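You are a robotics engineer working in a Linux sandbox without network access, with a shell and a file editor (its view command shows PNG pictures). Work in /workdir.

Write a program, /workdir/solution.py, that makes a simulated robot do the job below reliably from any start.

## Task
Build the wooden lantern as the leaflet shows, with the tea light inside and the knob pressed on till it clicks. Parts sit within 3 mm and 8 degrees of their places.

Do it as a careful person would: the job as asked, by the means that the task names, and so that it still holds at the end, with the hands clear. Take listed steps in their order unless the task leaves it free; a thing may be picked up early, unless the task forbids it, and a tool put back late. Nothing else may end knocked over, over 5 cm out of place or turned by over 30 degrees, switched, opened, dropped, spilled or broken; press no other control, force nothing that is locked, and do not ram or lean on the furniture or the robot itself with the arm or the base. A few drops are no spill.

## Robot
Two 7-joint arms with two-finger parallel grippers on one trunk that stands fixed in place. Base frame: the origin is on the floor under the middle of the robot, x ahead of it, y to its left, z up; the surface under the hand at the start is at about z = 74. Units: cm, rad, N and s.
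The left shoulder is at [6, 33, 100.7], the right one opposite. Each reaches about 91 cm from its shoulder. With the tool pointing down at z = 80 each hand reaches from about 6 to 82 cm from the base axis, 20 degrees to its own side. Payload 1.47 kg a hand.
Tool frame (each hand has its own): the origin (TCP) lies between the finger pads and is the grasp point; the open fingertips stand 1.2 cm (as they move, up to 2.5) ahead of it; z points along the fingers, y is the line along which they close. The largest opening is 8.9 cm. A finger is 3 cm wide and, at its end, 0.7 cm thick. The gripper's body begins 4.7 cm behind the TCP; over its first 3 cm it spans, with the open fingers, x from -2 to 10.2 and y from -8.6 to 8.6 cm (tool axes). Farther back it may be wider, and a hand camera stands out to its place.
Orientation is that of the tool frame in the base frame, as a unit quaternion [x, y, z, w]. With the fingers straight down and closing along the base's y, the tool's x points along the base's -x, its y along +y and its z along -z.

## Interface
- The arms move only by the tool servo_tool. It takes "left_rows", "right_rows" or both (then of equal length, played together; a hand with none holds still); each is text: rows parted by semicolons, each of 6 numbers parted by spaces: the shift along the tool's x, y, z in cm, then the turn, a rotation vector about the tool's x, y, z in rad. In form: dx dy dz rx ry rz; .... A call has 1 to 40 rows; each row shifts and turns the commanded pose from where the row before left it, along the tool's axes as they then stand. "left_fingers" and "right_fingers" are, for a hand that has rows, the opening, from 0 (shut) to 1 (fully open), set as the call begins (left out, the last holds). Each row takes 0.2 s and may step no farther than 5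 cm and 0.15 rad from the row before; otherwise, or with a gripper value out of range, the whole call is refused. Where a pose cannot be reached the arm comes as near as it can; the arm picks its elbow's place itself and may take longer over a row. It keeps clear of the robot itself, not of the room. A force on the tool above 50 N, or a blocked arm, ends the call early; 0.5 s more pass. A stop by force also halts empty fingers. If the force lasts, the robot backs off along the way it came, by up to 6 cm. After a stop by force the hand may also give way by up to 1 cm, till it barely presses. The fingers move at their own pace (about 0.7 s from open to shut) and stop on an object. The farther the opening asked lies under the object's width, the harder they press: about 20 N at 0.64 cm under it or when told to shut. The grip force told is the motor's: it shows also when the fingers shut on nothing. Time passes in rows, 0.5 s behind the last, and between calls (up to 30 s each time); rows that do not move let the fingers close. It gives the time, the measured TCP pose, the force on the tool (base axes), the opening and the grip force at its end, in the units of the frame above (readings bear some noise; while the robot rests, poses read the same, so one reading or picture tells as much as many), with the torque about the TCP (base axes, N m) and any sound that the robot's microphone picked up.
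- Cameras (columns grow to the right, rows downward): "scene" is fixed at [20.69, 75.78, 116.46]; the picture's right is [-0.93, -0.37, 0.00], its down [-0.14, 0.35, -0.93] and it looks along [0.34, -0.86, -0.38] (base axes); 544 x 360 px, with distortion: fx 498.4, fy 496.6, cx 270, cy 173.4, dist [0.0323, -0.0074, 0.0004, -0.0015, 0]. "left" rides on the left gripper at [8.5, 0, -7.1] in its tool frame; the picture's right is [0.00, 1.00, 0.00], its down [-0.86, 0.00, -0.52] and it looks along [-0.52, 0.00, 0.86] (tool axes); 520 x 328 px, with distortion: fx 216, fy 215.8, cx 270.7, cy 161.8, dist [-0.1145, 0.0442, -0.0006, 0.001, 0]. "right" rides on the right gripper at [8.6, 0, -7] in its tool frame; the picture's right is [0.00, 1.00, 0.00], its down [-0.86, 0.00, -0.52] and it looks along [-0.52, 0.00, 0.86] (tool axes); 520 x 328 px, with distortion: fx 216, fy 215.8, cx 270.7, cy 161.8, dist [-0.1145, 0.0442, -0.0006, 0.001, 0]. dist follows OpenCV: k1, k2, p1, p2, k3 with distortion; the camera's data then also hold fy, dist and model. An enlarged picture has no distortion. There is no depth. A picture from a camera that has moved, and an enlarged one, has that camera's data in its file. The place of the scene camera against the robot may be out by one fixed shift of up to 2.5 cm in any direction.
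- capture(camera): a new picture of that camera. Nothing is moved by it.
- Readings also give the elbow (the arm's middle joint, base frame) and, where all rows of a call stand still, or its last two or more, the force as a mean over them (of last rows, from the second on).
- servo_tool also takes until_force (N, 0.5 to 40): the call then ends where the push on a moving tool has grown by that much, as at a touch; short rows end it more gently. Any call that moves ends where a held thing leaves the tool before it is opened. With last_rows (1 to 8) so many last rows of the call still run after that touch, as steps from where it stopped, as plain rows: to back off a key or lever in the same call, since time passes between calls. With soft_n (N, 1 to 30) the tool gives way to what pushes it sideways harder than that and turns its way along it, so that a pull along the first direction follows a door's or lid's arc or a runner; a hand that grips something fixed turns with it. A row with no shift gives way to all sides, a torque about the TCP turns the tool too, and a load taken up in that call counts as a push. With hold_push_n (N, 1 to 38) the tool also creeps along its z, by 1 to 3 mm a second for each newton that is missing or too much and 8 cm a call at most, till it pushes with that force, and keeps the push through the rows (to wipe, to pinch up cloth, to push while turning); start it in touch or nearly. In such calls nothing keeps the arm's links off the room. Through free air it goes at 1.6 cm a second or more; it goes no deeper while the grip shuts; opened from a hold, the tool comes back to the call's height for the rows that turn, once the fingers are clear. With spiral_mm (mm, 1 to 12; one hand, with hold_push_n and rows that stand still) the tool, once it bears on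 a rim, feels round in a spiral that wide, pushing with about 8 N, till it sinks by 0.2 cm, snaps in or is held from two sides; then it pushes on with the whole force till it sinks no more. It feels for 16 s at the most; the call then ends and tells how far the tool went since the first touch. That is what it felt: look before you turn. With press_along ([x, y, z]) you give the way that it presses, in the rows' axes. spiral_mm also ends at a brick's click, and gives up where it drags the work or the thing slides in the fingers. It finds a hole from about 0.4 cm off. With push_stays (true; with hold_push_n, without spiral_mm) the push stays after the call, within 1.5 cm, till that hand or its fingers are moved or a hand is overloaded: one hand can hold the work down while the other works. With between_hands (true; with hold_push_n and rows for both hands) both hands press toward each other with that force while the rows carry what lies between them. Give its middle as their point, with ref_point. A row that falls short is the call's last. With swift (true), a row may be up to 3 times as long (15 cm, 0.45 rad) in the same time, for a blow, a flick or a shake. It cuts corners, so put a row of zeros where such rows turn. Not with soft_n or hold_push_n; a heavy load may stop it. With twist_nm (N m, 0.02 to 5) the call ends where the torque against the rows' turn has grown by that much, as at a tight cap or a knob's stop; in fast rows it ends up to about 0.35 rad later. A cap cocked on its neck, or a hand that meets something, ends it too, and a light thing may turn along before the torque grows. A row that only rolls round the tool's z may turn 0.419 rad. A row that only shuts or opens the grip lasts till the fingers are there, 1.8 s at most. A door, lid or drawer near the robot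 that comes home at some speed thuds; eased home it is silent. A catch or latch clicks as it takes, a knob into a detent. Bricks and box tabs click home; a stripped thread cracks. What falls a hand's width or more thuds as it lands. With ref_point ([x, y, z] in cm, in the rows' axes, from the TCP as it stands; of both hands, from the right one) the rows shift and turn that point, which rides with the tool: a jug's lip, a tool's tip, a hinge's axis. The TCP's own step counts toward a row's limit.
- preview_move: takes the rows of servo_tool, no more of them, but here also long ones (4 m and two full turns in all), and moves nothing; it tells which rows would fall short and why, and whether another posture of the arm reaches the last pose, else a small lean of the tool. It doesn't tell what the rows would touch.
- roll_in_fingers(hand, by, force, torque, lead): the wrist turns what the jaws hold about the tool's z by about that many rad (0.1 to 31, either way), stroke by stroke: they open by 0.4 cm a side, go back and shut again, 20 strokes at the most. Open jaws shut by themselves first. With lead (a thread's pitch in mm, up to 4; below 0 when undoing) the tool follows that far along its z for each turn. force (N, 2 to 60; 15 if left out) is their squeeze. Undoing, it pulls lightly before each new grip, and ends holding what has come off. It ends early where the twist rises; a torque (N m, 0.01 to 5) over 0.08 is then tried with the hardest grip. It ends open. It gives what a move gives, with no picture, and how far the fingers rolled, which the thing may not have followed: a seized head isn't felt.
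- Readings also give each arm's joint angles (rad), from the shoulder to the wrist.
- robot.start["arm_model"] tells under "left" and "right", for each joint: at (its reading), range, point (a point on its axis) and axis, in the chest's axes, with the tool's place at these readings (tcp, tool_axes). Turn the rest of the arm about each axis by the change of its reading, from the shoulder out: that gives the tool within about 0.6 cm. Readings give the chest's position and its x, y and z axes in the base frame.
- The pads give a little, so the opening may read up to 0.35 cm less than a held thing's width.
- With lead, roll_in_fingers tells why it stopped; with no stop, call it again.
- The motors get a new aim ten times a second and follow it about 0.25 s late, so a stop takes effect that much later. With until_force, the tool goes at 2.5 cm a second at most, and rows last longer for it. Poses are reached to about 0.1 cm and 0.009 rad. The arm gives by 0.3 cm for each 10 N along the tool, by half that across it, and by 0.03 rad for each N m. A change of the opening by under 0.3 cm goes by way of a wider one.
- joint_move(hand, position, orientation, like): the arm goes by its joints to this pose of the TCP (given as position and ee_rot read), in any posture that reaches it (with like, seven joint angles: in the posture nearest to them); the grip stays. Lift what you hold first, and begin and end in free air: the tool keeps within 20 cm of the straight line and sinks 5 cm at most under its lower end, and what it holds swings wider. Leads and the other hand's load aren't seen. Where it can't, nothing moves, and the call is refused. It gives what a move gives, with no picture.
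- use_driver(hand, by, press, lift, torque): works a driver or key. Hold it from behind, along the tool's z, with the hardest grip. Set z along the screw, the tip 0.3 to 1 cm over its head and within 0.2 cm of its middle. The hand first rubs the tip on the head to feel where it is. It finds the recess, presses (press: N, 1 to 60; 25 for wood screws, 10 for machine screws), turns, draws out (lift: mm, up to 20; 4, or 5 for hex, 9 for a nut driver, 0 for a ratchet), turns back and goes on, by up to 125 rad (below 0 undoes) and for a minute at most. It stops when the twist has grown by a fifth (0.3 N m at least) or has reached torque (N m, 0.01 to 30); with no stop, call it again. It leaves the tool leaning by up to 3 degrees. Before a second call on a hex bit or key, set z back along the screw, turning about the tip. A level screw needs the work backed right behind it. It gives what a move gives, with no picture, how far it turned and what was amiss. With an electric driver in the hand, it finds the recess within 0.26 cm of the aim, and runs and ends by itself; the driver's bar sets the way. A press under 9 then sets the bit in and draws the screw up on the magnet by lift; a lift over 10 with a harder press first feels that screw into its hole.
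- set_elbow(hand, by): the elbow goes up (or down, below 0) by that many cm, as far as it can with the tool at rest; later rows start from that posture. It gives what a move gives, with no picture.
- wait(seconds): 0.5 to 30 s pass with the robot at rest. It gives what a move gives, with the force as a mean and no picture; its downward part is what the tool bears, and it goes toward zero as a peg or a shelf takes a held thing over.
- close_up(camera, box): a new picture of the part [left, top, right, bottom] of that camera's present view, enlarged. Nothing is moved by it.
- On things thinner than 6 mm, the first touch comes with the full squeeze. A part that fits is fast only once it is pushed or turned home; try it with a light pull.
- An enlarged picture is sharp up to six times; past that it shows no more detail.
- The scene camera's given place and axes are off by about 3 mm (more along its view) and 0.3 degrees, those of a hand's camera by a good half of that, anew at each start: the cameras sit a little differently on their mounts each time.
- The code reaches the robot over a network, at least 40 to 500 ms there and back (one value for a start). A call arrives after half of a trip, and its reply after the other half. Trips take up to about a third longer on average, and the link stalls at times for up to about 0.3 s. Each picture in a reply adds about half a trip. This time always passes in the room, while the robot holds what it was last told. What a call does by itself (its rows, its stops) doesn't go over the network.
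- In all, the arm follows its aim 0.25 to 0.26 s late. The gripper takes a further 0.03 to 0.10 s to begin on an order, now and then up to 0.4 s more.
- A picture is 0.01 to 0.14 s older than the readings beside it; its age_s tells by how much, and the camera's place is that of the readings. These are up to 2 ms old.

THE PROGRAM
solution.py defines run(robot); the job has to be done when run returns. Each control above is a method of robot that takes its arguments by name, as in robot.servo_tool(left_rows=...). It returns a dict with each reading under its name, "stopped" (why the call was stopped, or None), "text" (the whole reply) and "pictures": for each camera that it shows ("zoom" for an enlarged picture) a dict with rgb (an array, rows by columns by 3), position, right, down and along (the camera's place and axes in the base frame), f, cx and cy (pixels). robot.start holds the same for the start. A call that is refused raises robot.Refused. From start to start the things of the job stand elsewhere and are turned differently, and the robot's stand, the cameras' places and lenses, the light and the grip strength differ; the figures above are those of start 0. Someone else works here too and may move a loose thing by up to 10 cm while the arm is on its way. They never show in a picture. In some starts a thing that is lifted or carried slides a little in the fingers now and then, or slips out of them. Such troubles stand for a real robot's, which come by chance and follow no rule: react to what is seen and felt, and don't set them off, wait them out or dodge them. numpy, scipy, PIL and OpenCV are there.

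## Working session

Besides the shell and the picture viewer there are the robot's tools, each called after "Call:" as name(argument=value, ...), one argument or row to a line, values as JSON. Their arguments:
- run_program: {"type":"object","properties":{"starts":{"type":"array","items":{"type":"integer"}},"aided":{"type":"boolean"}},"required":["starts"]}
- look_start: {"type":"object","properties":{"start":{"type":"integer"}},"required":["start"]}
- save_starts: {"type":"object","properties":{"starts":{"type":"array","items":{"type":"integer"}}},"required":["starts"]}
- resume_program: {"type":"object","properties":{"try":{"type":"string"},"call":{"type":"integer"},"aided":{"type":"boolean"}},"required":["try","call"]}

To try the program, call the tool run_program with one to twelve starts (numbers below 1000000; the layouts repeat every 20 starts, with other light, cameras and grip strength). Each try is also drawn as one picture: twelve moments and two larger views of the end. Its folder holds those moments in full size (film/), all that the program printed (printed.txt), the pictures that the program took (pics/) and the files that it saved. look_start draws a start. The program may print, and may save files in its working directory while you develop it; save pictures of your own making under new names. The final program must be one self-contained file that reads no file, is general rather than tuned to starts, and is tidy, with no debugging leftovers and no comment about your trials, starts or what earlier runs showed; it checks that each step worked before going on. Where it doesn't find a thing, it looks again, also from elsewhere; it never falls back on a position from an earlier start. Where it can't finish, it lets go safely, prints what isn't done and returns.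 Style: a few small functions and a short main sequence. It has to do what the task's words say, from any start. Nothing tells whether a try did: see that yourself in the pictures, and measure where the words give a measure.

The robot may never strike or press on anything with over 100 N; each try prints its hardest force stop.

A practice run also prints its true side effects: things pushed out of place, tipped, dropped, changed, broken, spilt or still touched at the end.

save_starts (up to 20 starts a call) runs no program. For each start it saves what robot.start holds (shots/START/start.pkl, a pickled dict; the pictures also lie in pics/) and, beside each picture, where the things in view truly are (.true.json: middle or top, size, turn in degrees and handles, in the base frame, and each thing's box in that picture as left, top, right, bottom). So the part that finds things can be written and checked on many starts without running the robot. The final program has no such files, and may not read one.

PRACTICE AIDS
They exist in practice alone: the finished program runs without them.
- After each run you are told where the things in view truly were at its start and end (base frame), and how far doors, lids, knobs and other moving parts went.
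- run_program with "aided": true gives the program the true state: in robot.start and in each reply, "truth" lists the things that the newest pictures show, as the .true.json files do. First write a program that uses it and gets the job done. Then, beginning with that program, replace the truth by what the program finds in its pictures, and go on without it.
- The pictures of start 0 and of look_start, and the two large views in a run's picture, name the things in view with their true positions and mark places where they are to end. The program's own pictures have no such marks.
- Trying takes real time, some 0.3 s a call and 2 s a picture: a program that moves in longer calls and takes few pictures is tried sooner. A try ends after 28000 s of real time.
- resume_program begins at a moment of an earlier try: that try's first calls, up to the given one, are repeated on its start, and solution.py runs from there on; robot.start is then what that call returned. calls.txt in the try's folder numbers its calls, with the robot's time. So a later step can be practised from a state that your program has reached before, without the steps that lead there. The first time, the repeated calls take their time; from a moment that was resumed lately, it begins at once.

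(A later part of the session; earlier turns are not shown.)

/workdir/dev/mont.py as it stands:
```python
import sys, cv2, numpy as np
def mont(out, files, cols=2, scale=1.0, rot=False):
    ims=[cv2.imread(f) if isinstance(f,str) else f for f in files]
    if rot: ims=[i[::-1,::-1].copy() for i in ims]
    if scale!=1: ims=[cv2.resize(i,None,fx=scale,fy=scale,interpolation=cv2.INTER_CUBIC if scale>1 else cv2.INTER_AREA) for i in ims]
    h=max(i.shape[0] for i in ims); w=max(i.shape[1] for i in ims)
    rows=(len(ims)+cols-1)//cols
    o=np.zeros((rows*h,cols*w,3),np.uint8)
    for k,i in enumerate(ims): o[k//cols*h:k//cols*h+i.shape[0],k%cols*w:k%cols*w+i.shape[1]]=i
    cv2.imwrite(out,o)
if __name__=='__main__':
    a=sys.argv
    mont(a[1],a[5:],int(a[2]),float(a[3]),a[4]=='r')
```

```bash
cd /workdir; cat src/1_geo* src/2_vision*
```

```text
"""Builds the wooden lantern: base, tea light, posts, panels, frame, roof, knob.

Every part has a model made of coloured convex solids. The models are fitted to the colour
edges in the hand cameras' pictures, and they serve to choose grasps that touch nothing else.
Poses are 4 x 4 matrices in the base frame, lengths are in cm.
"""
import collections
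import itertools

import cv2
import numpy as np
from numpy.linalg import inv, norm
from scipy.ndimage import gaussian_filter1d, map_coordinates
from scipy.optimize import least_squares
from scipy.spatial import ConvexHull
from scipy.spatial.transform import Rotation


class Trouble(Exception):
    """A step did not work out."""


# ---------------------------------------------------------------- poses

def pose(shift=(0, 0, 0), turn=(0, 0, 0)):
    T = np.eye(4)
    T[:3, :3] = Rotation.from_rotvec(turn).as_matrix()
    T[:3, 3] = shift
    return T


def screw(T):
    """Shift and rotation vector of a pose."""
    return np.r_[T[:3, 3], Rotation.from_matrix(T[:3, :3]).as_rotvec()]


def spin(degrees, axis=2):
    return pose(turn=np.radians(degrees) * np.eye(3)[axis])


def raised(T, height):
    return pose((0, 0, height)) @ T


def apply(T, points):
    return np.asarray(points, float) @ T[:3, :3].T + T[:3, 3]


def pointing_down(at, yaw=0, lean=0):
    """Tool pose; with lean above 0 the fingers point away from the camera's side."""
    return pose(at) @ spin(yaw) @ spin(180 - lean, 1)


def heading(T):
    """Split a tool pose into its yaw and the tilt that is left."""
    x, y, z, w = Rotation.from_matrix((T @ spin(180, 1))[:3, :3]).as_quat()
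    yaw = np.degrees(2 * np.arctan2(z, w))
    return yaw, screw(spin(-yaw) @ T @ spin(180, 1))[3:]


# ---------------------------------------------------------------- shapes

class Solid:
    """A convex body of one colour."""

    def __init__(self, colour, points, planes=None):
        self.colour, self.points = colour, np.array(points, float)
        if planes is None:
            planes = np.unique(ConvexHull(self.points).equations.round(5), axis=0)
        self.planes = planes

    def moved(self, T):
        normals = self.planes[:, :3] @ T[:3, :3].T
        return Solid(self.colour, apply(T, self.points), np.c_[normals, self.planes[:, 3] - normals @ T[:3, 3]])

    def distance(self, points):
        return (points @ self.planes[:, :3].T + self.planes[:, 3]).max(axis=-1)

    def hit(self, eye, rays):
        """How far along each ray the body is met; infinite where it is missed."""
        slope = rays @ self.planes[:, :3].T + 1e-12
        reach = -(self.planes[:, :3] @ eye + self.planes[:, 3]) / slope
        enter = np.where(slope < 0, reach, 0).max(axis=1)
        leave = np.where(slope > 0, reach, np.inf).min(axis=1)
        return np.where(enter < leave, enter, np.inf)


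def box(colour, xs, ys, zs):
    return Solid(colour, list(itertools.product(xs, ys, zs)))


def square(colour, levels, at=(0, 0)):
    """Square body from (half width, height) pairs."""
    return Solid(colour, [(at[0] + i * r, at[1] + j * r, z) for r, z in levels for i, j in CORNERS])


def turned(colour, levels):
    """Round body from (radius, height) pairs."""
    angles = np.radians(np.arange(0, 360, 15))
    return Solid(colour, [(r * np.cos(a), r * np.sin(a), z) for r, z in levels for a in angles])


CORNERS = [(1, 1), (1, -1), (-1, -1), (-1, 1)]
PITCH = 4.2
BASE_TOP, RECESS, POST, FRAME, TENON = 1.8, 0.6, 10.45, 1.2, 1.1
EAVE, BLOCK = 0.75, 5.2
HOLES = [(i * PITCH, j * PITCH) for i, j in CORNERS]

SHAPES = {
    'base': [square('blue', [(5.7, 0), (5.8, 0.12), (5.8, 1.72), (5.72, BASE_TOP)]),
             turned('wood', [(1.99, BASE_TOP), (1.99, BASE_TOP + 0.002)])]
    + [square('wood', [(0.52, BASE_TOP), (0.52, BASE_TOP + 0.002)], at) for at in HOLES],
    'tea light': [turned('white', [(1.82, 0), (1.9, 0.08), (1.9, 1.82), (1.82, 1.9)]),
                  turned('wood', [(0.3, 1.9), (0.48, 2.5), (0.06, 3.9)])],
    'post': [square('white', [(0.32, 0), (0.32, POST)], (0.58 * i, 0.58 * j)) for i, j in CORNERS]
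    + [square('white', [(0.5, 0), (0.5, POST - 0.002)]),
       square('wood', [(0.35, -TENON), (0.5, 0.15 - TENON), (0.5, 0)]),
       square('wood', [(0.5, POST), (0.5, POST + TENON - 0.15), (0.35, POST + TENON)])],
    'panel': [Solid('pink', [(i * x, j * 0.2, z) for x, z in [(3.4, 0), (3.65, 0.25), (3.65, 10.35)]
                             for i, j in CORNERS])],
    'frame': [square('white', [(5.7, 0), (5.8, 0.12), (5.8, 1.12), (5.72, FRAME)]),
              square('wood', [(2.8, FRAME), (2.8, FRAME + 0.002)])]
    + [square('wood', [(0.55, FRAME), (0.55, FRAME + 0.002)], at) for at in HOLES],
    'roof': [square('blue', [(5.3, EAVE), (5.3, 1.15), (1.65, 3.65)]),
             square('blue', [(1.5, 3.65), (1.5, BLOCK)]),
             square('wood', [(2.6, 0), (2.75, 0.15), (2.75, EAVE)]),
             turned('wood', [(0.4, BLOCK), (0.4, 6.05), (0.27, 6.2)])],
    'knob': [turned('red', [(0.9, 0.3), (1.24, 0.95), (1.24, 1.85), (0.95, 2.35), (0.35, 2.6)]),
             turned('red', [(0.9, 0), (0.9, 0.3)])],
}
COLOURS = {'blue': (-0.22, 0.33, 0.22), 'white': (0.02, -0.04, 0.16), 'pink': (0.46, 0.06, 0.22),
           'red': (1.15, 0.13, 0.42), 'wood': (0.22, -0.34, 0.19)}


class Part:
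    def __init__(self, kind, where):
        self.kind, self.pose, self.shape = kind, where, list(SHAPES[kind])

    def solids(self, where=None):
        return [s.moved(self.pose if where is None else where) for s in self.shape]

    def points(self, where=None):
        return np.concatenate([s.points for s in self.solids(where)])


def fingertip(opening):
    """How far the fingertips stand ahead of the TCP; they swing on links of 5.5 cm."""
    return np.sqrt(5.5 ** 2 - (opening / 2 - 0.9) ** 2) - 3.0


def gripper(opening):
    """The hand in its tool frame: pads, fingers, links, body and camera."""
    tip, y = fingertip(opening), opening / 2
    finger = [box('dark', (-1.55, 1.55), (y, y + 0.72), (tip - 4.6, tip)),
              box('dark', (-1.0, 1.0), (y, y + 1.45), (tip - 4.6, tip - 0.8)),
              Solid('dark', [(x, b, z) for x in (-1.7, 1.7) for b, z in
                             [(y, tip - 3.9), (y + 1.9, tip - 3.9), (y + 4.2, -4.7), (y + 4.2, -8), (1, -8)]])]
    return (finger + [s.moved(spin(180)) for s in finger]
            + [box('dark', (-3.8, 3.8), (-5.2, 5.2), (-24, -7.7)), box('dark', (6.3, 10.4), (-2.5, 2.5), (-11, -4.7))])


# ---------------------------------------------------------------- seeing

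class View:
    """One picture of a hand camera."""

    def __init__(self, arm, picture):
        self.arm, self.picture, self.rgb = arm, picture, picture['rgb'].astype(np.float32)
        self.given = np.eye(4)
        self.given[:3] = np.c_[picture['right'], picture['down'], picture['along'], picture['position']]
        self.tool, self.opening, self.f = arm.pose, arm.opening, picture['f']
        self.hand = [s.moved(self.tool) for s in gripper(self.opening)[:6]]
        self.masks = {}

    @property
    def camera(self):
        return self.given @ self.arm.mount_error

    def project(self, points):
        x, y, z = np.moveaxis(apply(inv(self.camera), points), -1, 0)
        x, y = x / np.maximum(z, 0.5), y / np.maximum(z, 0.5)
        k1, k2, p1, p2, k3 = self.picture.get('dist', np.zeros(5))
        r2 = np.minimum(x * x + y * y, 3.0)
        gain = 1 + r2 * (k1 + r2 * (k2 + r2 * k3))
        u = x * gain + 2 * p1 * x * y + p2 * (r2 + 2 * x * x)
        v = y * gain + 2 * p2 * x * y + p1 * (r2 + 2 * y * y)
        return np.stack([self.f * u + self.picture['cx'], self.picture.get('fy', self.f) * v + self.picture['cy']], -1)

    def covers(self, pixels, margin=0):
        return ((pixels > margin) & (pixels < np.array(self.rgb.shape[1::-1]) - 1 - margin)).all(axis=-1)

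    def mask(self, colour):
        """How much each pixel has that colour, from 0 to 1."""
        if colour not in self.masks:
            r, g, b = np.moveaxis(cv2.GaussianBlur(self.rgb, (0, 0), 0.7) + 2, -1, 0)
            red, blue, spread = COLOURS[colour]
            off = np.hypot(np.log(r / g) - red, np.log(b / g) - blue) / spread
            lit = np.clip((np.maximum(r, b) - (55 if colour == 'white' else 22)) / 15, 0, 1)
            self.masks[colour] = np.clip(2.5 - 2 * off, 0, 1) * lit
        return self.masks[colour]


def sample(image, pixels):
    return map_coordinates(image, [pixels[..., 1], pixels[..., 0]], order=1, mode='nearest')


def outline(view, solids, others):
    """Points on the colour edges of the solids that the view should show.

    Gives the points, their outward normals in the picture and the colours inside and outside.
    """
    points, normals, owners = [], [], []
    for index, solid in enumerate(solids):
        pixels = view.project(solid.points)
        ring = cv2.convexHull(pixels.astype(np.float32), returnPoints=False)[:, 0]
        sides = pixels[np.roll(ring, -1)] - pixels[ring]
        lengths = norm(sides, axis=1) + 1e-9
        ends = np.cumsum(lengths)
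        along = np.arange(1.5, ends[-1], np.clip(ends[-1] / 120, 3, 9))
        side = np.searchsorted(ends, along)
        share = ((ends[side] - along) / lengths[side])[:, None]
        points.append(solid.points[ring[side]] * share + solid.points[np.roll(ring, -1)[side]] * (1 - share))
        normals.append(sides[side, ::-1] * (1, -1) / lengths[side, None])
        owners.append(np.full(len(side), index))
    points, normals, owners = (np.concatenate(a) for a in (points, normals, owners))
    everything = solids + others + view.hand
    eye, rays = view.camera[:3, 3], points - view.camera[:3, 3]
    pixel = normals @ view.camera[:3, :2].T * (rays @ view.camera[:3, 2])[:, None] / view.f
    colours = np.array([s.colour for s in everything] + [''])
    first = []
    for step in (-0.7, 1.0, 3.0):
        depths = [s.hit(eye, rays + step * pixel) for s in everything] + [np.full(len(rays), 1e6)]
        first.append(np.argmin(depths, axis=0))
    inner, outer, beyond = (colours[i] for i in first)
    keep = ((first[0] == owners) & (outer != inner) & (outer == beyond) & (outer != 'dark')
            & ((inner != 'wood') | (outer != '')) & view.covers(view.project(points), 4))
    return points[keep], normals[keep], inner[keep], outer[keep]


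def find_edges(view, solids, others, span):
    """Search up to span cm across the expected edges. Gives points, normals, found pixels and hits."""
    points, normals, inner, outer = outline(view, solids, others)
    expected = view.project(points)
    if not len(points):
        return points, normals, expected, np.zeros(0, bool)
    limit = max(2.5, span * view.f / np.median(norm(points - view.camera[:3, 3], axis=1)))
    steps = np.arange(-limit - 3, limit + 3, 0.5)
    lines = expected[:, None] + normals[:, None] * steps[:, None]
    profile = np.zeros(lines.shape[:2])
    for colour in (set(inner) | set(outer)) - {'', 'wood'}:
        profile += sample(view.mask(colour), lines) * (1.0 * (inner == colour) - (outer == colour))[:, None]
    drop = -gaussian_filter1d(profile, 2.5, axis=1, order=1) * 6.3
    best = (drop * (1 - 0.5 * (steps / limit) ** 2) * (abs(steps) <= limit)).argmax(axis=1)
    found = expected + normals * steps[best, None]
    across = np.arange(-2.5, 2.6, 0.5)
    for _ in range(2):
        lines = found[:, None] + normals[:, None] * across[:, None]
        shades = np.stack([sample(view.rgb[..., c], lines) for c in range(3)], -1)
        contrast = shades[:, :2].mean(axis=1) - shades[:, -2:].mean(axis=1)
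        slope = np.maximum(-(np.diff(shades, axis=1) * contrast[:, None]).sum(axis=2), 1e-6) ** 2
        found = found + normals * (slope @ (across[1:] - 0.25) / slope.sum(axis=1))[:, None]
    return points, normals, found, (drop[np.arange(len(best)), best] > 0.35) & view.covers(found, 2)


def misfit(view, edges, change=np.eye(4)):
    """Pixels by which the found edges lie off the model after that change of its pose."""
    points, normals, found, hits = edges
    return ((view.project(apply(change, points[hits])) - found[hits]) * normals[hits]).sum(axis=1)


def agreement(view, solids, others):
    """Share of the expected edge points that the picture bears out, and their number."""
    edges = find_edges(view, solids, others, 0.1)
    return (abs(misfit(view, edges)) < 1.0 + view.f / 800).sum() / max(len(edges[0]), 12), len(edges[0])


def fit(views, shape, guess, slack, others=(), spans=(0.7, 0.3, 0.12)):
    """Fit a shape's pose to the views, within slack (six deviations in its own axes) of the guess.

    Gives the pose and the agreement of the worst view.
    """
    change, others = np.zeros(6), list(others)
    for span in spans:
        where = guess @ pose(change[:3], change[3:])
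        edges = [find_edges(view, [s.moved(where) for s in shape], others, span) for view in views]
        width = max(0.5, 4 * span)

        def residuals(x):
            moved = guess @ pose(x[:3], x[3:]) @ inv(where)
            off = np.concatenate([misfit(view, e, moved) for view, e in zip(views, edges)]) / width
            return np.r_[np.sign(off) * np.sqrt(np.log1p(off ** 2)), 2 * x / slack]

        change = least_squares(residuals, change, x_scale=np.array(slack), max_nfev=15).x
    where = guess @ pose(change[:3], change[3:])
    return where, min(agreement(view, [s.moved(where) for s in shape], others)[0] for view in views)


def calibrate(arm, views, base, others):
    """Find the error of the camera's mount, and the base's pose, from several views of the base."""
    x = np.zeros(12)
    for span in (1.2, 0.6, 0.25, 0.12, 0.1):
        where = base.pose @ pose(x[6:9], x[9:])
        arm.mount_error = pose(x[:3], x[3:6])
        edges = [find_edges(view, base.solids(where), others, span) for view in views]

        def residuals(x):
            arm.mount_error = pose(x[:3], x[3:6])
            moved = base.pose @ pose(x[6:9], x[9:]) @ inv(where)
            off = np.concatenate([misfit(view, e, moved) for view, e in zip(views, edges)]) / max(0.5, 6 * span)
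            return np.r_[np.sign(off) * np.sqrt(np.log1p(off ** 2)), x[:3] / 0.1, x[3:6] / 0.001]

        x = least_squares(residuals, x, x_scale=np.tile([1, 1, 1, 0.03, 0.03, 0.03], 2), max_nfev=20).x
    arm.mount_error, where = pose(x[:3], x[3:6]), base.pose @ pose(x[6:9], x[9:])
    return where, min(agreement(view, base.solids(where), others)[0] for view in views)


CELL = 0.2
GRID = np.stack(np.meshgrid(np.arange(10, 100, CELL), np.arange(-75, 65, CELL), indexing='ij'), -1)


def colour_map(views, colour, heights):
    """Top view: the share of the pictures that show the colour at each place and those heights."""
    total, count = 0, 0.3
    for view, height in itertools.product(views, heights):
        pixels = view.project(np.dstack([GRID, np.full(GRID.shape[:2], height)])).astype(np.float32)
        clear = cv2.erode((view.rgb.max(axis=2) > 52).astype(np.float32), np.ones((3, 3)))
        clear[int(0.9 * len(clear)):] = 0
        total += cv2.remap(view.mask(colour) * clear, pixels, None, cv2.INTER_LINEAR)
        count += cv2.remap(clear, pixels, None, cv2.INTER_LINEAR)
    return total / count


def cells(points):
    """Outline of the points in sixteenths of a map's cells."""
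    return cv2.convexHull(np.int32(points[:, ::-1] / CELL * 16))


def footprint(solids):
    """Two averaging kernels: the solids' painted top view, and the rim around it."""
    half = int(max(abs(s.points[:, :2]).max() for s in solids) / CELL) + 8
    inside = np.zeros((2 * half + 1, 2 * half + 1), np.uint8)
    for s in sorted(solids, key=lambda s: s.points[:, 2].max()):
        painted = s.colour != 'wood' or np.ptp(s.points[:, 2]) > 0.1
        cv2.fillConvexPoly(inside, cells(s.points[:, :2] + half * CELL), int(painted), shift=4)
    away = cv2.distanceTransform(1 - inside, cv2.DIST_L2, 5) * CELL
    rim = (away > 0.3) & (away < 1.3)
    return np.float32(inside / inside.sum()), np.float32(rim / rim.sum())


def spot(views, solids, heights, yaws, taken=()):
    """The likeliest places of a shape in the pictures, as poses on the floor, best first."""
    own = colour_map(views, solids[0].colour, heights)
    rim_value = 0.4 * colour_map(views, 'wood', heights) - 0.6 * own
    scores = []
    for yaw in yaws:
        inside, rim = footprint([s.moved(spin(yaw)) for s in solids])
        scores.append(cv2.filter2D(own, -1, inside) + cv2.filter2D(rim_value, -1, rim))
    best, turn, found = np.max(scores, axis=0), np.argmax(scores, axis=0), []
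    for solid in taken:
        best[cv2.fillConvexPoly(np.zeros(best.shape), cells(solid.points[:, :2] - GRID[0, 0]), 1, shift=4) > 0] = -1
    while len(found) < 3 and best.max() > 0.3:
        cell = np.unravel_index(best.argmax(), best.shape)
        found.append(pose(np.r_[GRID[cell], 0]) @ spin(yaws[turn[cell]]))
        best[norm(GRID - GRID[cell], axis=2) < 3] = -1
    return found
```

```bash
cd /workdir; cat src/3_arm* src/4_bench*
```

```text
# ---------------------------------------------------------------- moving

OPEN, WRIST = 8.9, (0, 0, -24.7)
CAMERA = pose((8.5, 0, -7.1)) @ spin(-31.2, 1) @ spin(90)


class Arm:
    """One arm with its hand and camera. It keeps track of the commanded pose, its aim."""

    def __init__(self, robot, side):
        self.robot, self.side, self.reading = robot, side, robot.start
        self.sign = 1 if side == 'left' else -1
        self.shoulder = np.add(robot.start['chest position'], robot.start['arm_model'][side]['point'][1])
        self.aim, self.mount_error, self.heard = self.pose, np.eye(4), ''

    def read(self, name):
        return np.array(self.reading[f'{self.side}_{name}'])

    @property
    def pose(self):
        return pose(self.read('position'), Rotation.from_quat(self.read('ee_rot')).as_rotvec())

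    @property
    def opening(self):
        return float(self.read('gripper_width'))

    def stretch(self, T):
        """Distance from shoulder to wrist, and the degrees left to the last joint's end stop."""
        x, y, z = apply(inv(T), self.shoulder) - WRIST
        return np.hypot(np.hypot(x, y) - 7.6, z), np.degrees(abs(np.arctan2(y, x)))

    def strain(self, T):
        """Cost of a pose: 0 where it is easy, above 10 where the arm can hardly take it."""
        length, play = self.stretch(T)
        return (max(length - 61.5, 0) ** 2 * 2 + max(22 - length, 0) ** 2 / 3 + max(42 - play, 0) ** 2 / 40
                + max(T[2, 2] + 0.62, 0) * 60)

    def within_reach(self, T):
        inward = np.r_[self.shoulder[:2] - T[:2, 3], 0]
        for _ in range(60):
            if self.stretch(T)[0] < 63.8:
                break
            T = pose(0.5 * inward / norm(inward)) @ T
        return T

    def bearings(self, T):
        """Direction of the wrist from the shoulder, and the last joint's angle with the elbow up."""
        x, y, _ = apply(inv(T), self.shoulder)
        return np.arctan2(*(apply(T, WRIST) - self.shoulder)[1::-1]), np.arctan2(-y, -x)

    def winding(self, T):
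        """Yaw of the tool, counted so that turning between two poses never passes the end stop."""
        bearing, roll = self.bearings(T)
        middle = 180 + np.degrees(bearing + (self.sign * self.read('joint angles')[6] if T is self.aim else roll))
        return middle + (heading(T)[0] - middle + 180) % 360 - 180

    def play(self, poses, opening=None, **options):
        """Pass through the poses, one row each. Tells whether the move was stopped."""
        for start in range(0, len(poses), 40):
            chain = [self.aim] + poses[start:start + 40]
            rows = [screw(inv(a) @ b) for a, b in zip(chain, chain[1:])]
            options[self.side + '_rows'] = ';'.join(' '.join(f'{v:.5f}' for v in row) for row in rows)
            if opening is not None:
                options[self.side + '_fingers'] = opening / OPEN
            self.reading = self.robot.servo_tool(**options)
            self.heard += str(self.reading.get('heard') or '')
            stopped, self.aim = self.reading['stopped'], chain[-1]
            if stopped:
                line = [a @ pose(k * r[:3], k * r[3:]) for a, r in zip(chain, rows) for k in np.linspace(0, 1, 9)]
                nearest = min(line, key=lambda T: norm(T[:3, 3] - self.pose[:3, 3]))
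                self.aim = nearest if "row's line" in stopped else self.pose
                return True
        return False

    def line(self, goal, step, start=None):
        """Poses on the straight way to the goal."""
        start = self.aim if start is None else start
        way = screw(inv(start) @ goal)
        count = int(max(norm(way[:3]) / step, norm(way[3:]) / 0.13)) + 1
        return [start @ pose(way[:3] * k, way[3:] * k) for k in np.arange(1, count + 1) / count]

    def move(self, goal, step=3.0, opening=None, **options):
        return self.play(self.line(goal, step), opening, **options)

    def grip(self, opening):
        self.play([self.aim], opening)

    def trim(self, share):
        """In free air, draw the believed aim toward the measured pose."""
        off = share * screw(inv(self.aim) @ self.pose)
        self.aim = self.aim @ pose(off[:3], off[3:])

    def glide(self, poses, opening=None):
        """Move through free air."""
        if self.play(poses, opening):
            raise Trouble(f'the {self.side} arm was stopped on its way: ' + self.reading['stopped'])

    def lags(self):
        off = screw(inv(self.aim) @ self.pose)
        return norm(off[:3]) > 0.9 or norm(off[3:]) > 0.05

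    def swing(self, goal):
        """Go to a pose high above the bench by the joints, and end with the elbow up."""
        bearing, roll = self.bearings(goal)
        try:
            self.reading = self.robot.joint_move(
                hand=self.side, position=goal[:3, 3].tolist(),
                orientation=Rotation.from_matrix(goal[:3, :3]).as_quat().tolist(),
                like=[float(-self.sign * bearing), 0, 0, 1.7, 0, 1.2, float(self.sign * roll)])
        except self.robot.Refused:
            return False
        self.aim = self.pose
        return not self.reading['stopped']

    def rise(self, level):
        if self.aim[2, 3] < level:
            self.glide(self.line(self.within_reach(raised(self.aim, level - self.aim[2, 3])), 3.0))

    def travel(self, goal, level, opening=None):
        """Rise to the level, cross over while turning, and come down on the goal."""
        yaws, tilts = (self.winding(self.aim), self.winding(goal)), (heading(self.aim)[1], heading(goal)[1])
        ends = [np.r_[T[:2, 3], max(T[2, 3], level)] for T in (self.aim, goal)]
        count = int(max(norm(ends[1] - ends[0]) / 4, abs(yaws[1] - yaws[0]) / 7, norm(tilts[1] - tilts[0]) / 0.12)) + 1
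        poses = []
        for k in np.linspace(0, 1, count + 1):
            at, yaw, tilt = ((1 - k) * a + k * b for a, b in (ends, yaws, tilts))
            waypoint = self.within_reach(pose(at) @ spin(yaw) @ pose(turn=tilt) @ spin(180, 1))
            poses += self.line(waypoint, 4.5, poses[-1] if poses else None)
        self.glide(poses, opening)
        if abs(self.read('joint angles')[2]) > 0.75 or self.lags():
            self.rise(level + 6)
            self.swing(self.aim)
            self.glide(self.line(poses[-1], 3.0))
        if norm(goal - self.aim) > 0.01:
            self.glide(self.line(goal, 3.0))
        if self.lags():
            self.aim = self.pose
            raise Trouble(f'the {self.side} arm does not get to where it should')
        self.trim(0.3)

    def settle(self, goal, point, tolerance):
        """Nudge the tool until a point that rides on it is level with its place at the goal."""
        target = apply(goal, point)
        for attempt in range(10):
            nudge = 0.03 * (attempt > 0) * np.array([np.cos(2.4 * attempt), np.sin(2.4 * attempt), 0])
            self.move(pose(nudge) @ goal, 1.0)
            self.trim(0.3)
            if (abs((apply(self.pose, point) - target) @ spin(heading(goal)[0])[:3, :2]) < tolerance).all():
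                return

    def view(self, points=None):
        """A picture; where points are given, one enlarged to just hold them."""
        if points is None:
            return View(self, self.robot.capture(camera=self.side)['pictures'][self.side])
        whole = View(self, self.robot.start['pictures'][self.side])
        whole.given = self.pose @ CAMERA
        pixels, size = whole.project(points), np.array(whole.rgb.shape[1::-1])
        low, high = np.clip([pixels.min(axis=0) - 10, pixels.max(axis=0) + 10], 0, size)
        half = size / 2 * np.clip(((high - low) / size).max(), 1 / 6, 1)
        middle = np.clip((low + high) / 2, half, size - half)
        frame = [int(v) for v in np.r_[middle - half, middle + half]]
        return View(self, self.robot.close_up(camera=self.side, box=frame)['pictures']['zoom'])


def skin(solids):
    """Points along the solids' edges and across their faces."""
    pairs = np.array([pair for s in solids for pair in itertools.combinations(s.points, 2)])
    points = np.concatenate([np.linspace(a, b, int(norm(b - a) / 0.9) + 2) for a, b in pairs])
    cells = np.round(points / np.where(points[:, 2:] < -4, 1.5, 0.4))
    return points[np.unique(cells, axis=0, return_index=True)[1]]


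def clearance(points, obstacles):
    """Least distance from the points to the obstacles, up to 3 cm."""
    low, high = points.min(axis=0) - 3, points.max(axis=0) + 3
    near = [s for s in obstacles if (s.points.max(axis=0) > low).all() and (s.points.min(axis=0) < high).all()]
    return min([s.distance(points).min() for s in near] + [3.0])


def looking_at(point, distance, yaw, tilt, aside=0):
    """Tool pose whose camera sees the point from that far, tilted from the vertical and turned aside."""
    tool = pointing_down((0, 0, 0), yaw, tilt - 31.2)
    sight = apply(tool @ CAMERA @ spin(aside, 1), (0, 0, distance))
    return pose(np.asarray(point) - sight) @ tool


HAND = skin(gripper(OPEN))


def look(arm, point, distance, obstacles, yaw=None, tilt=20, aside=0):
    """Bring the open hand to a clear, easy pose near the wished one, from which it sees the point."""
    yaw = heading(arm.aim)[0] if yaw is None else yaw
    choices = []
    for turn, lean, back in itertools.product(range(-180, 180, 20), (0, 12, -12, 24, -24), (0, 5, 10)):
        T = looking_at(point, distance + back, yaw + turn, tilt + lean, aside)
        choices.append((abs(turn) / 25 + abs(lean) / 8 + back / 3 + 2 * arm.strain(T), T))
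    best, lowest = None, np.inf
    for cost, T in sorted(choices, key=lambda choice: choice[0]):
        if cost < lowest:
            cost += 10 * (3 - clearance(apply(T, HAND), obstacles))
            best, lowest = (T, cost) if cost < lowest else (best, lowest)
    arm.travel(best, max(s.points[:, 2].max() for s in obstacles if s.colour) + 7, OPEN)


def park(arm):
    rest = pointing_down((34, 40 * arm.sign, 110), 150 * arm.sign)
    if norm(arm.aim[:3, 3] - rest[:3, 3]) > 2:
        arm.rise(105)
        if not arm.swing(rest):
            arm.travel(rest, 105)


# ---------------------------------------------------------------- finding things

TABLE, BOARD, RACK = 74.0, 0.9, 1.2
SURVEY = {'right': [(60, -38), (45, -12)], 'left': [(65, 2), (48, 27)]}
MAP_LEVELS = {'base': [1.8], 'roof': [1.2], 'frame': [1.0], 'tea light': [1.4], 'knob': [1.0],
              'post': [3.0, 6.0, 9.0, 11.3], 'panel': [10.2]}
RACKED = {'post': [pose((x, 0, RACK)) for x in (-7.5, -2.5, 2.5, 7.5)],
          'panel': [pose((x, 0, 0)) @ spin(90) for x in (-6, -2, 2, 6)]}
RACKS = {'post': box('wood', (-9.5, 9.5), (-1.8, 1.8), (0, RACK)),
         'panel': box('wood', (-7.6, 7.6), (-4.9, 4.9), (0, RACK))}
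ROUGH = (0.8, 0.8, 0.5, 0.15, 0.15, 0.15)
FLAT = (0.3, 0.3, 0.03, 0.002, 0.002, 0.04)


class Bench:
    """The two arms, and what is known of the things before them."""

    def __init__(self, robot):
        self.arms = [Arm(robot, 'right'), Arm(robot, 'left')]
        self.fixtures = [box('', (15, 120), (-80, 80), (TABLE - 9, TABLE))]
        self.parts, self.lantern, self.views = [], None, []

    def around(self, *but):
        return self.fixtures + [s for part in self.parts if part not in but for s in part.solids()]

    def use(self, arm):
        """Get the other arm out of this one's way."""
        park(self.arms[1 - self.arms.index(arm)])
        return arm

    def nearest_arm(self, part):
        return self.use(min(self.arms, key=lambda arm: norm(arm.shoulder - part.pose[:3, 3])))

    def survey(self):
        self.views = []
        for arm in self.arms:
            for x, y in SURVEY[self.use(arm).side]:
                arm.travel(looking_at((x, y, TABLE), 43, 180, 8), 104, OPEN)
                self.views.append(arm.view())

    def candidates(self, kind, but=None):
        """Where the survey shows something like that kind of part."""
        taken = [s for part in self.parts if part is not but for s in part.solids()]
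        yaws = range(0, 90 if kind in ('base', 'frame', 'roof') else 5, 5)
        found = spot(self.views, SHAPES[kind], TABLE + BOARD + np.array(MAP_LEVELS[kind]), yaws, taken)
        return [raised(T, TABLE + BOARD) for T in found]


def find_rack(bench, kind):
    """Enter a rack and its four parts. Gives the rack's pose."""
    shape = [s.moved(T) for T in RACKED[kind] for s in SHAPES[kind]]
    found = spot(bench.views, shape, TABLE + BOARD + np.array(MAP_LEVELS[kind]), range(-45, 50, 5))
    if not found:
        raise Trouble(f'the {kind}s are not to be seen')
    where = fit(bench.views, shape + [RACKS[kind]], raised(found[0], TABLE + BOARD), FLAT)[0]
    bench.parts += [Part(kind, where @ T) for T in RACKED[kind]]
    bench.fixtures.append(RACKS[kind].moved(where))
    return where


def map_bench(bench):
    """Take the survey, and enter all parts, the board and the leaflet roughly."""
    bench.parts, bench.fixtures = [], bench.fixtures[:1]
    bench.survey()
    find_rack(bench, 'panel')
    bench.fixtures.append(box('', (-19, 11), (-65.5, 6.5), (-BOARD, 0)).moved(find_rack(bench, 'post')))
    leaflet = Solid('', [(x, y, z) for y in (-22.5, 22.5) for x, z in ((-1.5, 0), (12, 27), (19, 0))])
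    edges = spot(bench.views, [box('white', (-1, 1), (-21, 21), (0, 1))], [TABLE + 1], range(-25, 30, 5))
    bench.fixtures += [leaflet.moved(raised(T, TABLE)) for T in edges[:1]]
    for kind in ('base', 'roof', 'frame', 'tea light', 'knob'):
        places = bench.candidates(kind)
        if not places:
            raise Trouble(f'the {kind} is not to be seen')
        bench.parts.append(Part(kind, places[0]))
    bench.lantern = next(part for part in bench.parts if part.kind == 'base')


def calibrate_on_base(bench, arm):
    base, views = bench.lantern, []
    for yaw, tilt, aside in ((90, 40, 0), (130, 5, 28), (180, 40, 0), (230, 5, -28), (270, 35, 0), (180, 0, 0)):
        look(arm, apply(base.pose, (0, 0, BASE_TOP)), 25, bench.around(), yaw * arm.sign, tilt, aside)
        views.append(arm.view(base.points()))
    where, score = calibrate(arm, views, base, bench.around(base))
    if score < 0.55:
        arm.mount_error = np.eye(4)
        raise Trouble('the base was not where the survey showed it')
    base.pose = where


def prepare(bench):
    """Learn where things lie, and how the cameras sit on the hands."""
    map_bench(bench)
    for arm in reversed(bench.arms):
        calibrate_on_base(bench, bench.use(arm))


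def framing(part, where=None, margin=1.0):
    """Points that a picture of the part should hold."""
    points = part.points(where)
    return list(itertools.product(*zip(points.min(axis=0) - margin, points.max(axis=0) + margin)))


def examine(bench, arm, part):
    """Fit the part's pose to two close pictures. Tells whether the part is there."""
    views, points = [], part.points()
    middle = (points.mean(axis=0) + np.r_[points.mean(axis=0)[:2], points[:, 2].max()]) / 2
    for yaw, tilt in ((90 * arm.sign, 35), (180, 15)):
        look(arm, middle, 22, bench.around(), yaw, tilt)
        views.append(arm.view(framing(part)))
    where, score = fit(views, part.shape, part.pose, ROUGH, bench.around(part), (1.2, 0.6, 0.3, 0.12))
    if score > 0.55:
        part.pose = where
    return score > 0.55


def locate(bench, arm, part):
    """Measure where the part is; if it is gone from its place, search the bench for it."""
    if examine(bench, bench.use(arm), part):
        return
    bench.survey()
    for part.pose in bench.candidates(part.kind, part):
        if examine(bench, bench.nearest_arm(part), part):
            return
    raise Trouble(f'the {part.kind} is not to be found')
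```

```bash
cd /workdir; cat src/5_build*; cat dev/hook.py dev/sum.py dev/off.py dev/t6.py
```

```text
# ---------------------------------------------------------------- choosing grasps

Handling = collections.namedtuple('Handling', 'contact room width turn entry press')
HANDLING = {
    'tea light': Handling((0, 0, 1.5), 0.55, 3.8, 20, RECESS, 2),
    'post': Handling((0, 0, POST - 1.3), 1.6, 1.8, 90, TENON, 7),
    'panel': Handling((0, 0, 9.3), 1.45, 0.4, 180, POST, 3),
    'frame': Handling((0, 4.3, 0.7), 0.52, 3.0, 90, TENON, 7),
    'roof': Handling((0, 0, 4.6), 0.8, 3.0, 90, EAVE, 4),
    'knob': Handling((0, 0, 1.4), 0.95, 2.48, 20, 1.0, 32),
}
SPARE = 2.0
Plan = collections.namedtuple('Plan', 'cost arm grasp source seat')


def grasps(kind):
    """Tool poses in the part's frame, each with its cost."""
    how = HANDLING[kind]
    for yaw, lean in itertools.product((0, 180) if kind == 'frame' else (0,), range(-35, 36, 7)):
        depth = (how.room - 1.55 * abs(np.sin(np.radians(lean)))) / np.cos(np.radians(lean))
        cost = abs(lean) / 10 + 20 * max(0.3 - depth, 0)
        yield cost, pointing_down(how.contact, yaw, lean) @ pose((0, 0, depth - fingertip(how.width)))


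def effort(arm, tool, level, hand, obstacles):
    """Cost of coming down from the level to that tool pose: strain, and nearness to other things."""
    cost = arm.strain(tool) + arm.strain(raised(tool, max(level - tool[2, 3], 0)))
    if cost > 60:
        return cost + 100
    tips = hand[:, 2] > -1
    gaps = [clearance(apply(raised(tool, height), points), obstacles)
            for height, points in ((0, hand[tips]), (1, hand[tips]), (0, hand[~tips]), (5, hand))]
    return cost + np.maximum((0.05, 0.8, 2, 2) - np.array(gaps), 0) ** 2 @ (3000, 30, 10, 10)


def carry_level(bench, part, grasp):
    """Height of the TCP at which the held part passes over everything."""
    top = max(other.points()[:, 2].max() for other in bench.parts if other is not part)
    return top + 1.5 + grasp[2, 3] - part.points(np.eye(4))[:, 2].min()


def plan(bench, part, seat, arms):
    """The easiest way to take the part and to bring it to its seat in the lantern."""
    how, obstacles, plans = HANDLING[part.kind], bench.around(part), []
    hand, turns = skin(gripper(how.width + SPARE)), [spin(yaw) for yaw in range(0, 360, how.turn)]
    for arm, (cost, grasp) in itertools.product(arms, sorted(grasps(part.kind), key=lambda g: g[0])):
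        if plans and cost > min(p.cost for p in plans):
            continue
        level, ends = carry_level(bench, part, grasp), []
        for where in (part.pose, bench.lantern.pose @ seat):
            costs = [effort(arm, where @ T @ grasp, level, hand, obstacles)
                     + (180 - arm.stretch(where @ T @ grasp)[1]) / 90 for T in turns]
            cost += min(costs)
            ends.append(turns[np.argmin(costs)])
        plans.append(Plan(cost, arm, grasp, part.pose @ ends[0], seat @ ends[1]))
    return min(plans, key=lambda p: p.cost)


# ---------------------------------------------------------------- taking and seating

IN_HAND = (0.15, 0.1, 0.15, 0.004, 0.03, 0.004)
NUDGES = [(0, 0), (0, 0), (0, 0.08), (0, -0.08), (0.13, 0), (-0.13, 0), (0, 0.16), (0, -0.16), (0.25, 0), (-0.25, 0)]


def take(bench, part, way):
    """Grip the part and lift it."""
    arm, how = way.arm, HANDLING[part.kind]
    level, part.pose = carry_level(bench, part, way.grasp), way.source
    above = part.points()[:, 2].max() + 4 - (part.pose @ way.grasp)[2, 3]
    arm.travel(raised(part.pose @ way.grasp, above), level, how.width + SPARE)
    where, score = fit([arm.view(framing(part))], part.shape, part.pose, FLAT, bench.around(part))
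    if score < 0.5:
        raise Trouble(f'the {part.kind} has been moved')
    part.pose, goal = where, where @ way.grasp
    if arm.move(goal, 0.5, until_force=5):
        raise Trouble(f'the fingers met something on their way to the {part.kind}')
    arm.settle(goal, (0, 0, 0), 0.08)
    arm.grip(0)
    if abs(arm.opening - how.width) > 0.35:
        raise Trouble(f'the fingers did not close on the {part.kind}')
    arm.glide(arm.line(raised(arm.aim, 2), 0.3))


def take_aim(bench, arm, part, held):
    """Measure the held part and the lantern in one picture. Gives the part's pose in the tool's frame."""
    lantern, part.pose = bench.lantern, arm.pose @ held
    views = [arm.view(np.r_[framing(part), framing(lantern)])]
    where, score = fit(views, part.solids(held), arm.pose, IN_HAND, bench.around(part))
    if score < 0.45:
        raise Trouble(f'the {part.kind} is not in the fingers as it was')
    part.pose = where @ held
    where, score = fit(views, lantern.shape, lantern.pose, FLAT, bench.around(lantern))
    if score < 0.5:
        raise Trouble('the lantern has been moved')
    lantern.pose = where
    return inv(arm.pose) @ part.pose


def enter(bench, part, way):
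    """Feel the held part into the mouth of its seat. Gives the tool's pose for the part being home."""
    arm, how, held = way.arm, HANDLING[part.kind], inv(way.grasp)
    for x, y in NUDGES:
        hover = raised(bench.lantern.pose @ way.seat @ inv(held), how.entry + 1.2)
        arm.travel(hover, hover[2, 3] if norm(hover - arm.aim) < 4 else carry_level(bench, part, way.grasp))
        held = take_aim(bench, arm, part, held)
        goal = bench.lantern.pose @ way.seat @ pose((x, y, 0)) @ inv(held)
        arm.settle(raised(goal, how.entry + 0.25), held[:3, 3], 0.04)
        arm.move(raised(goal, max(how.entry - 0.9, 0)), 0.1, until_force=5)
        print('lower', part.kind, 'enter', (arm.pose - goal)[:3, 3].round(2), arm.read('wrist_force'), arm.heard)
        if arm.pose[2, 3] - goal[2, 3] < how.entry - 0.35:
            return goal
    raise Trouble(f'the {part.kind} does not go into its seat')


def press_home(arm, part, goal):
    """Push the held part down until it bears on its seat; the knob, until it clicks."""
    how, arm.heard = HANDLING[part.kind], ''
    for _ in range(4):
        if arm.aim[2, 3] - goal[2, 3] > 0.5:
            arm.move(raised(goal, 0.3), 0.4, until_force=8)
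    for depth in np.arange(0.4, 3, 0.3):
        arm.move(raised(goal, -depth), 0.12, until_force=35)
        print('lower', part.kind, depth, (arm.pose - goal)[:3, 3].round(2), arm.read('wrist_force'), arm.heard)
        if arm.reading['stopped'] or arm.read('wrist_force')[2] > how.press or 'snap' in arm.heard:
            break
    home = arm.pose[2, 3] - goal[2, 3] < 0.35
    arm.move(raised(goal, arm.pose[2, 3] - goal[2, 3]), 0.3)
    return home and (part.kind != 'knob' or 'snap' in arm.heard)


def let_go(arm):
    arm.grip(min(arm.opening + 1.2, OPEN))
    arm.glide(arm.line(raised(arm.aim, 6), 1.0))


def is_seated(bench, arm, part, seat):
    home = bench.lantern.pose @ seat
    where, score = fit([arm.view(framing(part, home))], part.shape, home, SEATED, bench.around(part))
    return score > 0.55 and norm((where - home)[:3, 3]) < 0.3


SEATED = (0.1, 0.1, 0.1, 0.005, 0.005, 0.02)


def install(bench, kind, seat):
    """Bring a part of that kind to its seat, and make sure that it is there."""
    part = min((p for p in bench.parts if p.kind == kind), key=lambda p: p.pose[0, 3])
    for _ in range(4):
        way = plan(bench, part, seat, bench.arms)
        try:
            locate(bench, way.arm, part)
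            way = plan(bench, part, seat, bench.arms)
            bench.use(way.arm)
            take(bench, part, way)
        except Trouble as trouble:
            print('Trying again:', trouble)
            let_go(way.arm)
            continue
        home = press_home(way.arm, part, enter(bench, part, way))
        let_go(way.arm)
        part.pose = bench.lantern.pose @ way.seat
        if not (is_seated(bench, way.arm, part, way.seat) and home):
            print('NOT SEATED', kind, home)
        bench.parts.remove(part)
        bench.lantern.shape += part.solids(way.seat)
        return
    raise Trouble(f'the {kind} could not be put in')


def steps(lantern):
    """The leaflet's steps as (kind, seat on the base), with the far seats first."""
    def far_first(seats):
        return sorted(seats, key=lambda T: -norm((lantern.pose @ T)[:2, 3] - (0, 33)))

    deck = BASE_TOP + POST
    return ([('tea light', pose((0, 0, BASE_TOP - RECESS)))]
            + [('post', T) for T in far_first(pose((x, y, BASE_TOP)) for x, y in HOLES)]
            + [('panel', T) for T in far_first(spin(yaw) @ pose((0, PITCH, BASE_TOP)) for yaw in range(0, 360, 90))]
            + [('frame', pose((0, 0, deck))), ('roof', pose((0, 0, deck + FRAME - EAVE))),
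               ('knob', pose((0, 0, deck + FRAME - EAVE + BLOCK)))])


def run(robot):
    bench = Bench(robot)
    prepare(bench)
    for kind, seat in steps(bench.lantern):
        install(bench, kind, seat)
    for arm in bench.arms:
        park(arm)


# ======== dev hooks
import builtins, pickle, time, traceback, sys
np.set_printoptions(precision=2, suppress=True, linewidth=200)
_trace = open('trace.txt', 'w'); _log = open('log.txt', 'w'); _G = dict(t=0, truth={}, n=0, t0=time.time())
def log(*a): builtins.print(f"[{_G['t']:.0f}]", *a, file=_log, flush=True)
def print(*a): log('PRINT', *a); builtins.print(*a) if not str(a[0]).startswith('lower') else None
class _Robot:
    def __init__(s, r): s.r = r; s.start = r.start; s.Refused = r.Refused
    def __getattr__(s, name):
        def call(**k):
            try: r = getattr(s.r, name)(**k)
            except s.Refused as e: log('  REFUSED', name, str(e)[:300]); raise
            _G['n'] += 1; _G['t'] = r.get('time_s', _G['t'])
            if r.get('truth'): _G['truth'] = r['truth']
            if r.get('stopped'): log('  stop', _G['n'], name, r['stopped'][:150])
            h = k.get('hand') or ('left' if 'left_rows' in k else 'right' if 'right_rows' in k else None)
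            if h: builtins.print(_G['n'], _G['t'], name[:5], h[0], sys._getframe(2).f_code.co_name, sys._getframe(3).f_code.co_name, r[h + '_position'], 'F', r[h + '_wrist_force'], 'w', r[h + '_gripper_width'], r[h + '_grip_force'], 'q', np.array(r[h + '_joint angles']), 'e', np.array(r[h + '_elbow']).round(), file=_trace, flush=True)
            snd = [l for l in r.get('text', '').split('\n') if 'sound' in l.lower() or 'hear' in l.lower()]
            if snd: log('  SOUND', snd, [key for key in r if 'hear' in key])
            return r
        return call
def _kind(shape):
    c = shape[0].colour; n = len(shape)
    return {'pink': 'panel', 'red': 'knob'}.get(c) or ('roof' if c == 'blue' and n == 4 else 'base' if c == 'blue' else 'tea' if n == 2 else 'frame' if n == 6 else 'post')
_fits = open('fits.pkl', 'wb')
def _dump(v):
    p = dict(v.picture); p['rgb'] = cv2.imencode('.jpg', p['rgb'], [1, 95, cv2.IMWRITE_JPEG_SAMPLING_FACTOR, cv2.IMWRITE_JPEG_SAMPLING_FACTOR_444])[1]
    return dict(side=v.arm.side, picture=p, tool=v.tool, opening=v.opening, mount=v.arm.mount_error)
def _raw(ss): return [(s.colour, s.points.astype(np.float32), s.planes.astype(np.float32)) for s in ss]
_fit = fit
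def fit(views, shape, guess, slack, others=(), *a, **k):
    where, score = _fit(views, shape, guess, slack, others, *a, **k)
    kind = _kind(shape); d = screw(inv(guess) @ where); _G['f'] = _G.get('f', -1) + 1
    ss = shape[:6] if kind == 'base' else shape
    P = np.concatenate([s.moved(where).points for s in ss]); c = (P.min(0) + P.max(0)) / 2
    T = [t for t in _G['truth'] if kind in t['name'] and 'centre' in t]; e = ''
    if T:
        t = min(T, key=lambda t: norm(c - t['centre'])); e = f"err {c - t['centre']} tyaw {t['yaw']} ttilt {t['tilt']}"
    log(f" fit#{_G['f']} call {_G['n']} {sys._getframe(1).f_code.co_name} {kind} {views[-1].arm.side[0]} s={score:.2f} d={d[:3]} {np.degrees(d[3:]).round(1)} at {c} {e}")
    pickle.dump(dict(views=[_dump(v) for v in views], shape=_raw(shape), guess=guess, slack=slack, others=_raw(others), where=where, truth=T, a=a), _fits); _fits.flush()
    return where, score
_plan = plan
def plan(bench, part, *a, **k):
    t = time.process_time(); w = _plan(bench, part, *a, **k); P = w.source @ w.grasp; Q = bench.lantern.pose @ w.seat @ w.grasp
    log(f"plan {part.kind} {w.arm.side} cost {w.cost:.1f} pick yaw {heading(P)[0]:.0f} lean {-np.degrees(heading(P)[1][1]):.0f} {np.round(w.arm.stretch(P))} put yaw {heading(Q)[0]:.0f} {np.round(w.arm.stretch(Q))} q {w.arm.read('joint angles')} cpu {time.process_time() - t:.1f}")
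    return w
_calibrate = calibrate
def calibrate(arm, *a):
    r = _calibrate(arm, *a); log('calibrate', arm.side, r[0][:3, 3], round(r[1], 2), screw(arm.mount_error) * [1, 1, 1, 57, 57, 57]); return r
_run = run
def run(robot):
    try: _run(_Robot(robot))
    except Exception: log(traceback.format_exc()); builtins.print(traceback.format_exc()[-300:])
    log('end real', round(time.time() - _G['t0']), 'cpu', round(time.process_time()))
import sys,re,glob,numpy as np
for d in sys.argv[1:]:
    print('==',d)
    for l in open(d+'/log.txt'):
        l=l.rstrip(); show=False
        m=re.search(r'call \d+ (\w+) (\w+) . s=([\d.]+) d=\[(.*?)\] \[(.*?)\]',l)
        if m:
            sc=float(m[3]); dd=np.array(m[4].split(),float); rr=np.array(m[5].split(),float)
            if m[1]=='find_rack': continue
            show=sc<0.65 or (m[1] in('take_aim','take','is_seated') and (abs(dd).max()>(0.45 if m[2]=='base' else 0.22) or abs(rr).max()>1.5)) or (m[1]=='examine' and abs(dd).max()>1.2)
        elif 'plan ' in l: show=float(re.search(r'cost ([\d.]+)',l)[1])>40
        elif 'lower' in l: show=False
        elif 'calibrate' in l: show=float(re.search(r'\] ([\d.]+) \[',l)[1])<0.7
        elif l.startswith('['): show=not re.search('snap',l)
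        if show: print(re.sub(r' +',' ',l).replace('; the commanded pose',' |').split(' |')[0].replace('the force on the tool changed by as much as was asked','FORCE')[:175])
import sys, pickle, glob, numpy as np, cv2, time
sys.path.insert(0,'/workdir/dev')
from mont import mont
for f in sorted(glob.glob('/workdir/src/[0-9]_*.py')): exec(compile(open(f).read(),f,'exec'))
np.set_printoptions(precision=3,suppress=True,linewidth=170)
class FakeArm:
    def __init__(s,side): s.side=side; s.mount_error=np.eye(4)
def mkview(d,arms):
    a=arms[d['side']]; a.pose,a.opening=d['tool'],d['opening']; return View(a,d['picture'])
def tpose(t,dz): return pose(np.array(t['centre'])-[0,0,dz])@spin(t['yaw'])
def draw(view,solids,others=(),span=0.1,k=1):
    im=np.ascontiguousarray(view.picture['rgb'][:,:,::-1]); im=cv2.resize(im,None,fx=k,fy=k)
    p,n,f,h=find_edges(view,solids,list(others),span); e=view.project(p)
    for a,b,c,m in zip(e,f,h,n):
        ok=c and abs((a-b)@m)<1+view.f/800
        cv2.circle(im,tuple(((a+.5)*k*16-8).astype(int)),16,(0,255,0) if ok else (0,255,255) if c else (0,0,255),-1,cv2.LINE_AA,4)
    return im
from off import *
D=pickle.load(open(sys.argv[1]+'/data.pkl','rb'))
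class R: start=D['start']
b=Bench(R); arms={a.side:FakeArm(a.side) for a in b.arms}
sv=D['survey'] if len(D['survey'])==4 else [D['survey'][i] for i in(1,3,5,7)]
b.views=[mkview(x,arms) for x in sv]; b.survey=lambda:None
t=time.time(); map_bench(b); print('map',time.time()-t)
for p in b.parts: print(p.kind,p.pose[:3,3],round(np.degrees(screw(p.pose)[5])),end='; ')
for kind,seat in steps(b.lantern):
    part = min((p for p in b.parts if p.kind == kind), key=lambda p: p.pose[0, 3])
    t=time.time(); w=plan(b,part,seat,b.arms); P = w.source @ w.grasp; Q = b.lantern.pose @ w.seat @ w.grasp
    print(f"plan {part.kind} {w.arm.side} cost {w.cost:.1f} pick yaw {heading(P)[0]:.0f} lean {-np.degrees(heading(P)[1][1]):.0f} {np.round(w.arm.stretch(P))} put yaw {heading(Q)[0]:.0f} {np.round(w.arm.stretch(Q))} cpu {time.time() - t:.1f}")
    b.parts.remove(part); b.lantern.shape+=part.solids(w.seat)
```

```bash
cd /workdir; ls runs/011_start0 runs/011_start0/film runs/011_start8 runs/007_start14 runs/013_start14; ls runs/011_start0/pics | head; cat dev/mont.py dev/x3.py; ls shots | head -50; ls shots/14 shots/14/pics
```

```text
runs/007_start14:
calls.txt
data.pkl
film.png
log.txt
printed.txt
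solution.py

runs/011_start0:
calls.txt
film
film.png
fits.pkl
log.txt
pics
printed.txt
solution.py
trace.txt

runs/011_start0/film:
00_0s.png
01_18s.png
02_41s.png
03_55s.png
04_70s.png
05_86s.png
06_100s.png
07_121s.png
08_135s.png
09_152s.png
10_181s.png
11_198s.png

runs/011_start8:
calls.txt
film
film.png
fits.pkl
log.txt
pics
printed.txt
solution.py
trace.txt

runs/013_start14:
calls.txt
film
film.png
pics
printed.txt
solution.py
000_left.json
000_left.png
000_right.json
000_right.png
000_scene.json
000_scene.png
004_right.json
004_right.png
006_right.json
006_right.png
import sys, cv2, numpy as np
def mont(out, files, cols=2, scale=1.0, rot=False):
    ims=[cv2.imread(f) if isinstance(f,str) else f for f in files]
    if rot: ims=[i[::-1,::-1].copy() for i in ims]
    if scale!=1: ims=[cv2.resize(i,None,fx=scale,fy=scale,interpolation=cv2.INTER_CUBIC if scale>1 else cv2.INTER_AREA) for i in ims]
    h=max(i.shape[0] for i in ims); w=max(i.shape[1] for i in ims)
    rows=(len(ims)+cols-1)//cols
    o=np.zeros((rows*h,cols*w,3),np.uint8)
    for k,i in enumerate(ims): o[k//cols*h:k//cols*h+i.shape[0],k%cols*w:k%cols*w+i.shape[1]]=i
    cv2.imwrite(out,o)
if __name__=='__main__':
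    a=sys.argv
    mont(a[1],a[5:],int(a[2]),float(a[3]),a[4]=='r')
import pickle
def run(robot):
    def dump(v): return dict(side=v.arm.side,picture=v.picture,tool=v.tool,opening=v.opening)
    L,R=Arm(robot,'left'),Arm(robot,'right'); D=[]
    park(R)
    P=Part('panel',pose((56,6,74.9))@spin(90))
    for yaw,tilt in((180,60),(150,55),(180,45)):
        L.travel(looking_at((56,6,81),20,yaw,tilt),100); D.append(dump(L.view(np.array(framing(P)))))
    park(L)
    K=Part('knob',pose((66.1,-37.7,74)))
    for yaw,tilt in((270,60),(180,15),(270,35),(90,45),(150,50)):
        R.travel(looking_at((66.1,-37.7,75.3),20,yaw,tilt),95); D.append(dump(R.view(np.array(framing(K)))))
    pickle.dump(D,open('data.pkl','wb'))
    r=robot.preview_move(right_rows='0 0 -10 0 0 0;0 0 -60 0 0 0'); print({k:v for k,v in r.items()})
0
1
10
11
12
13
14
15
16
17
18
19
2
20
21
22
23
24
25
26
27
28
29
3
30
31
32
33
34
35
36
37
38
39
4
5
6
7
8
9
shots/14:
pics
start.pkl

shots/14/pics:
000_left.json
000_left.png
000_left.true.json
000_right.json
000_right.png
000_right.true.json
000_scene.json
000_scene.png
000_scene.true.json
```

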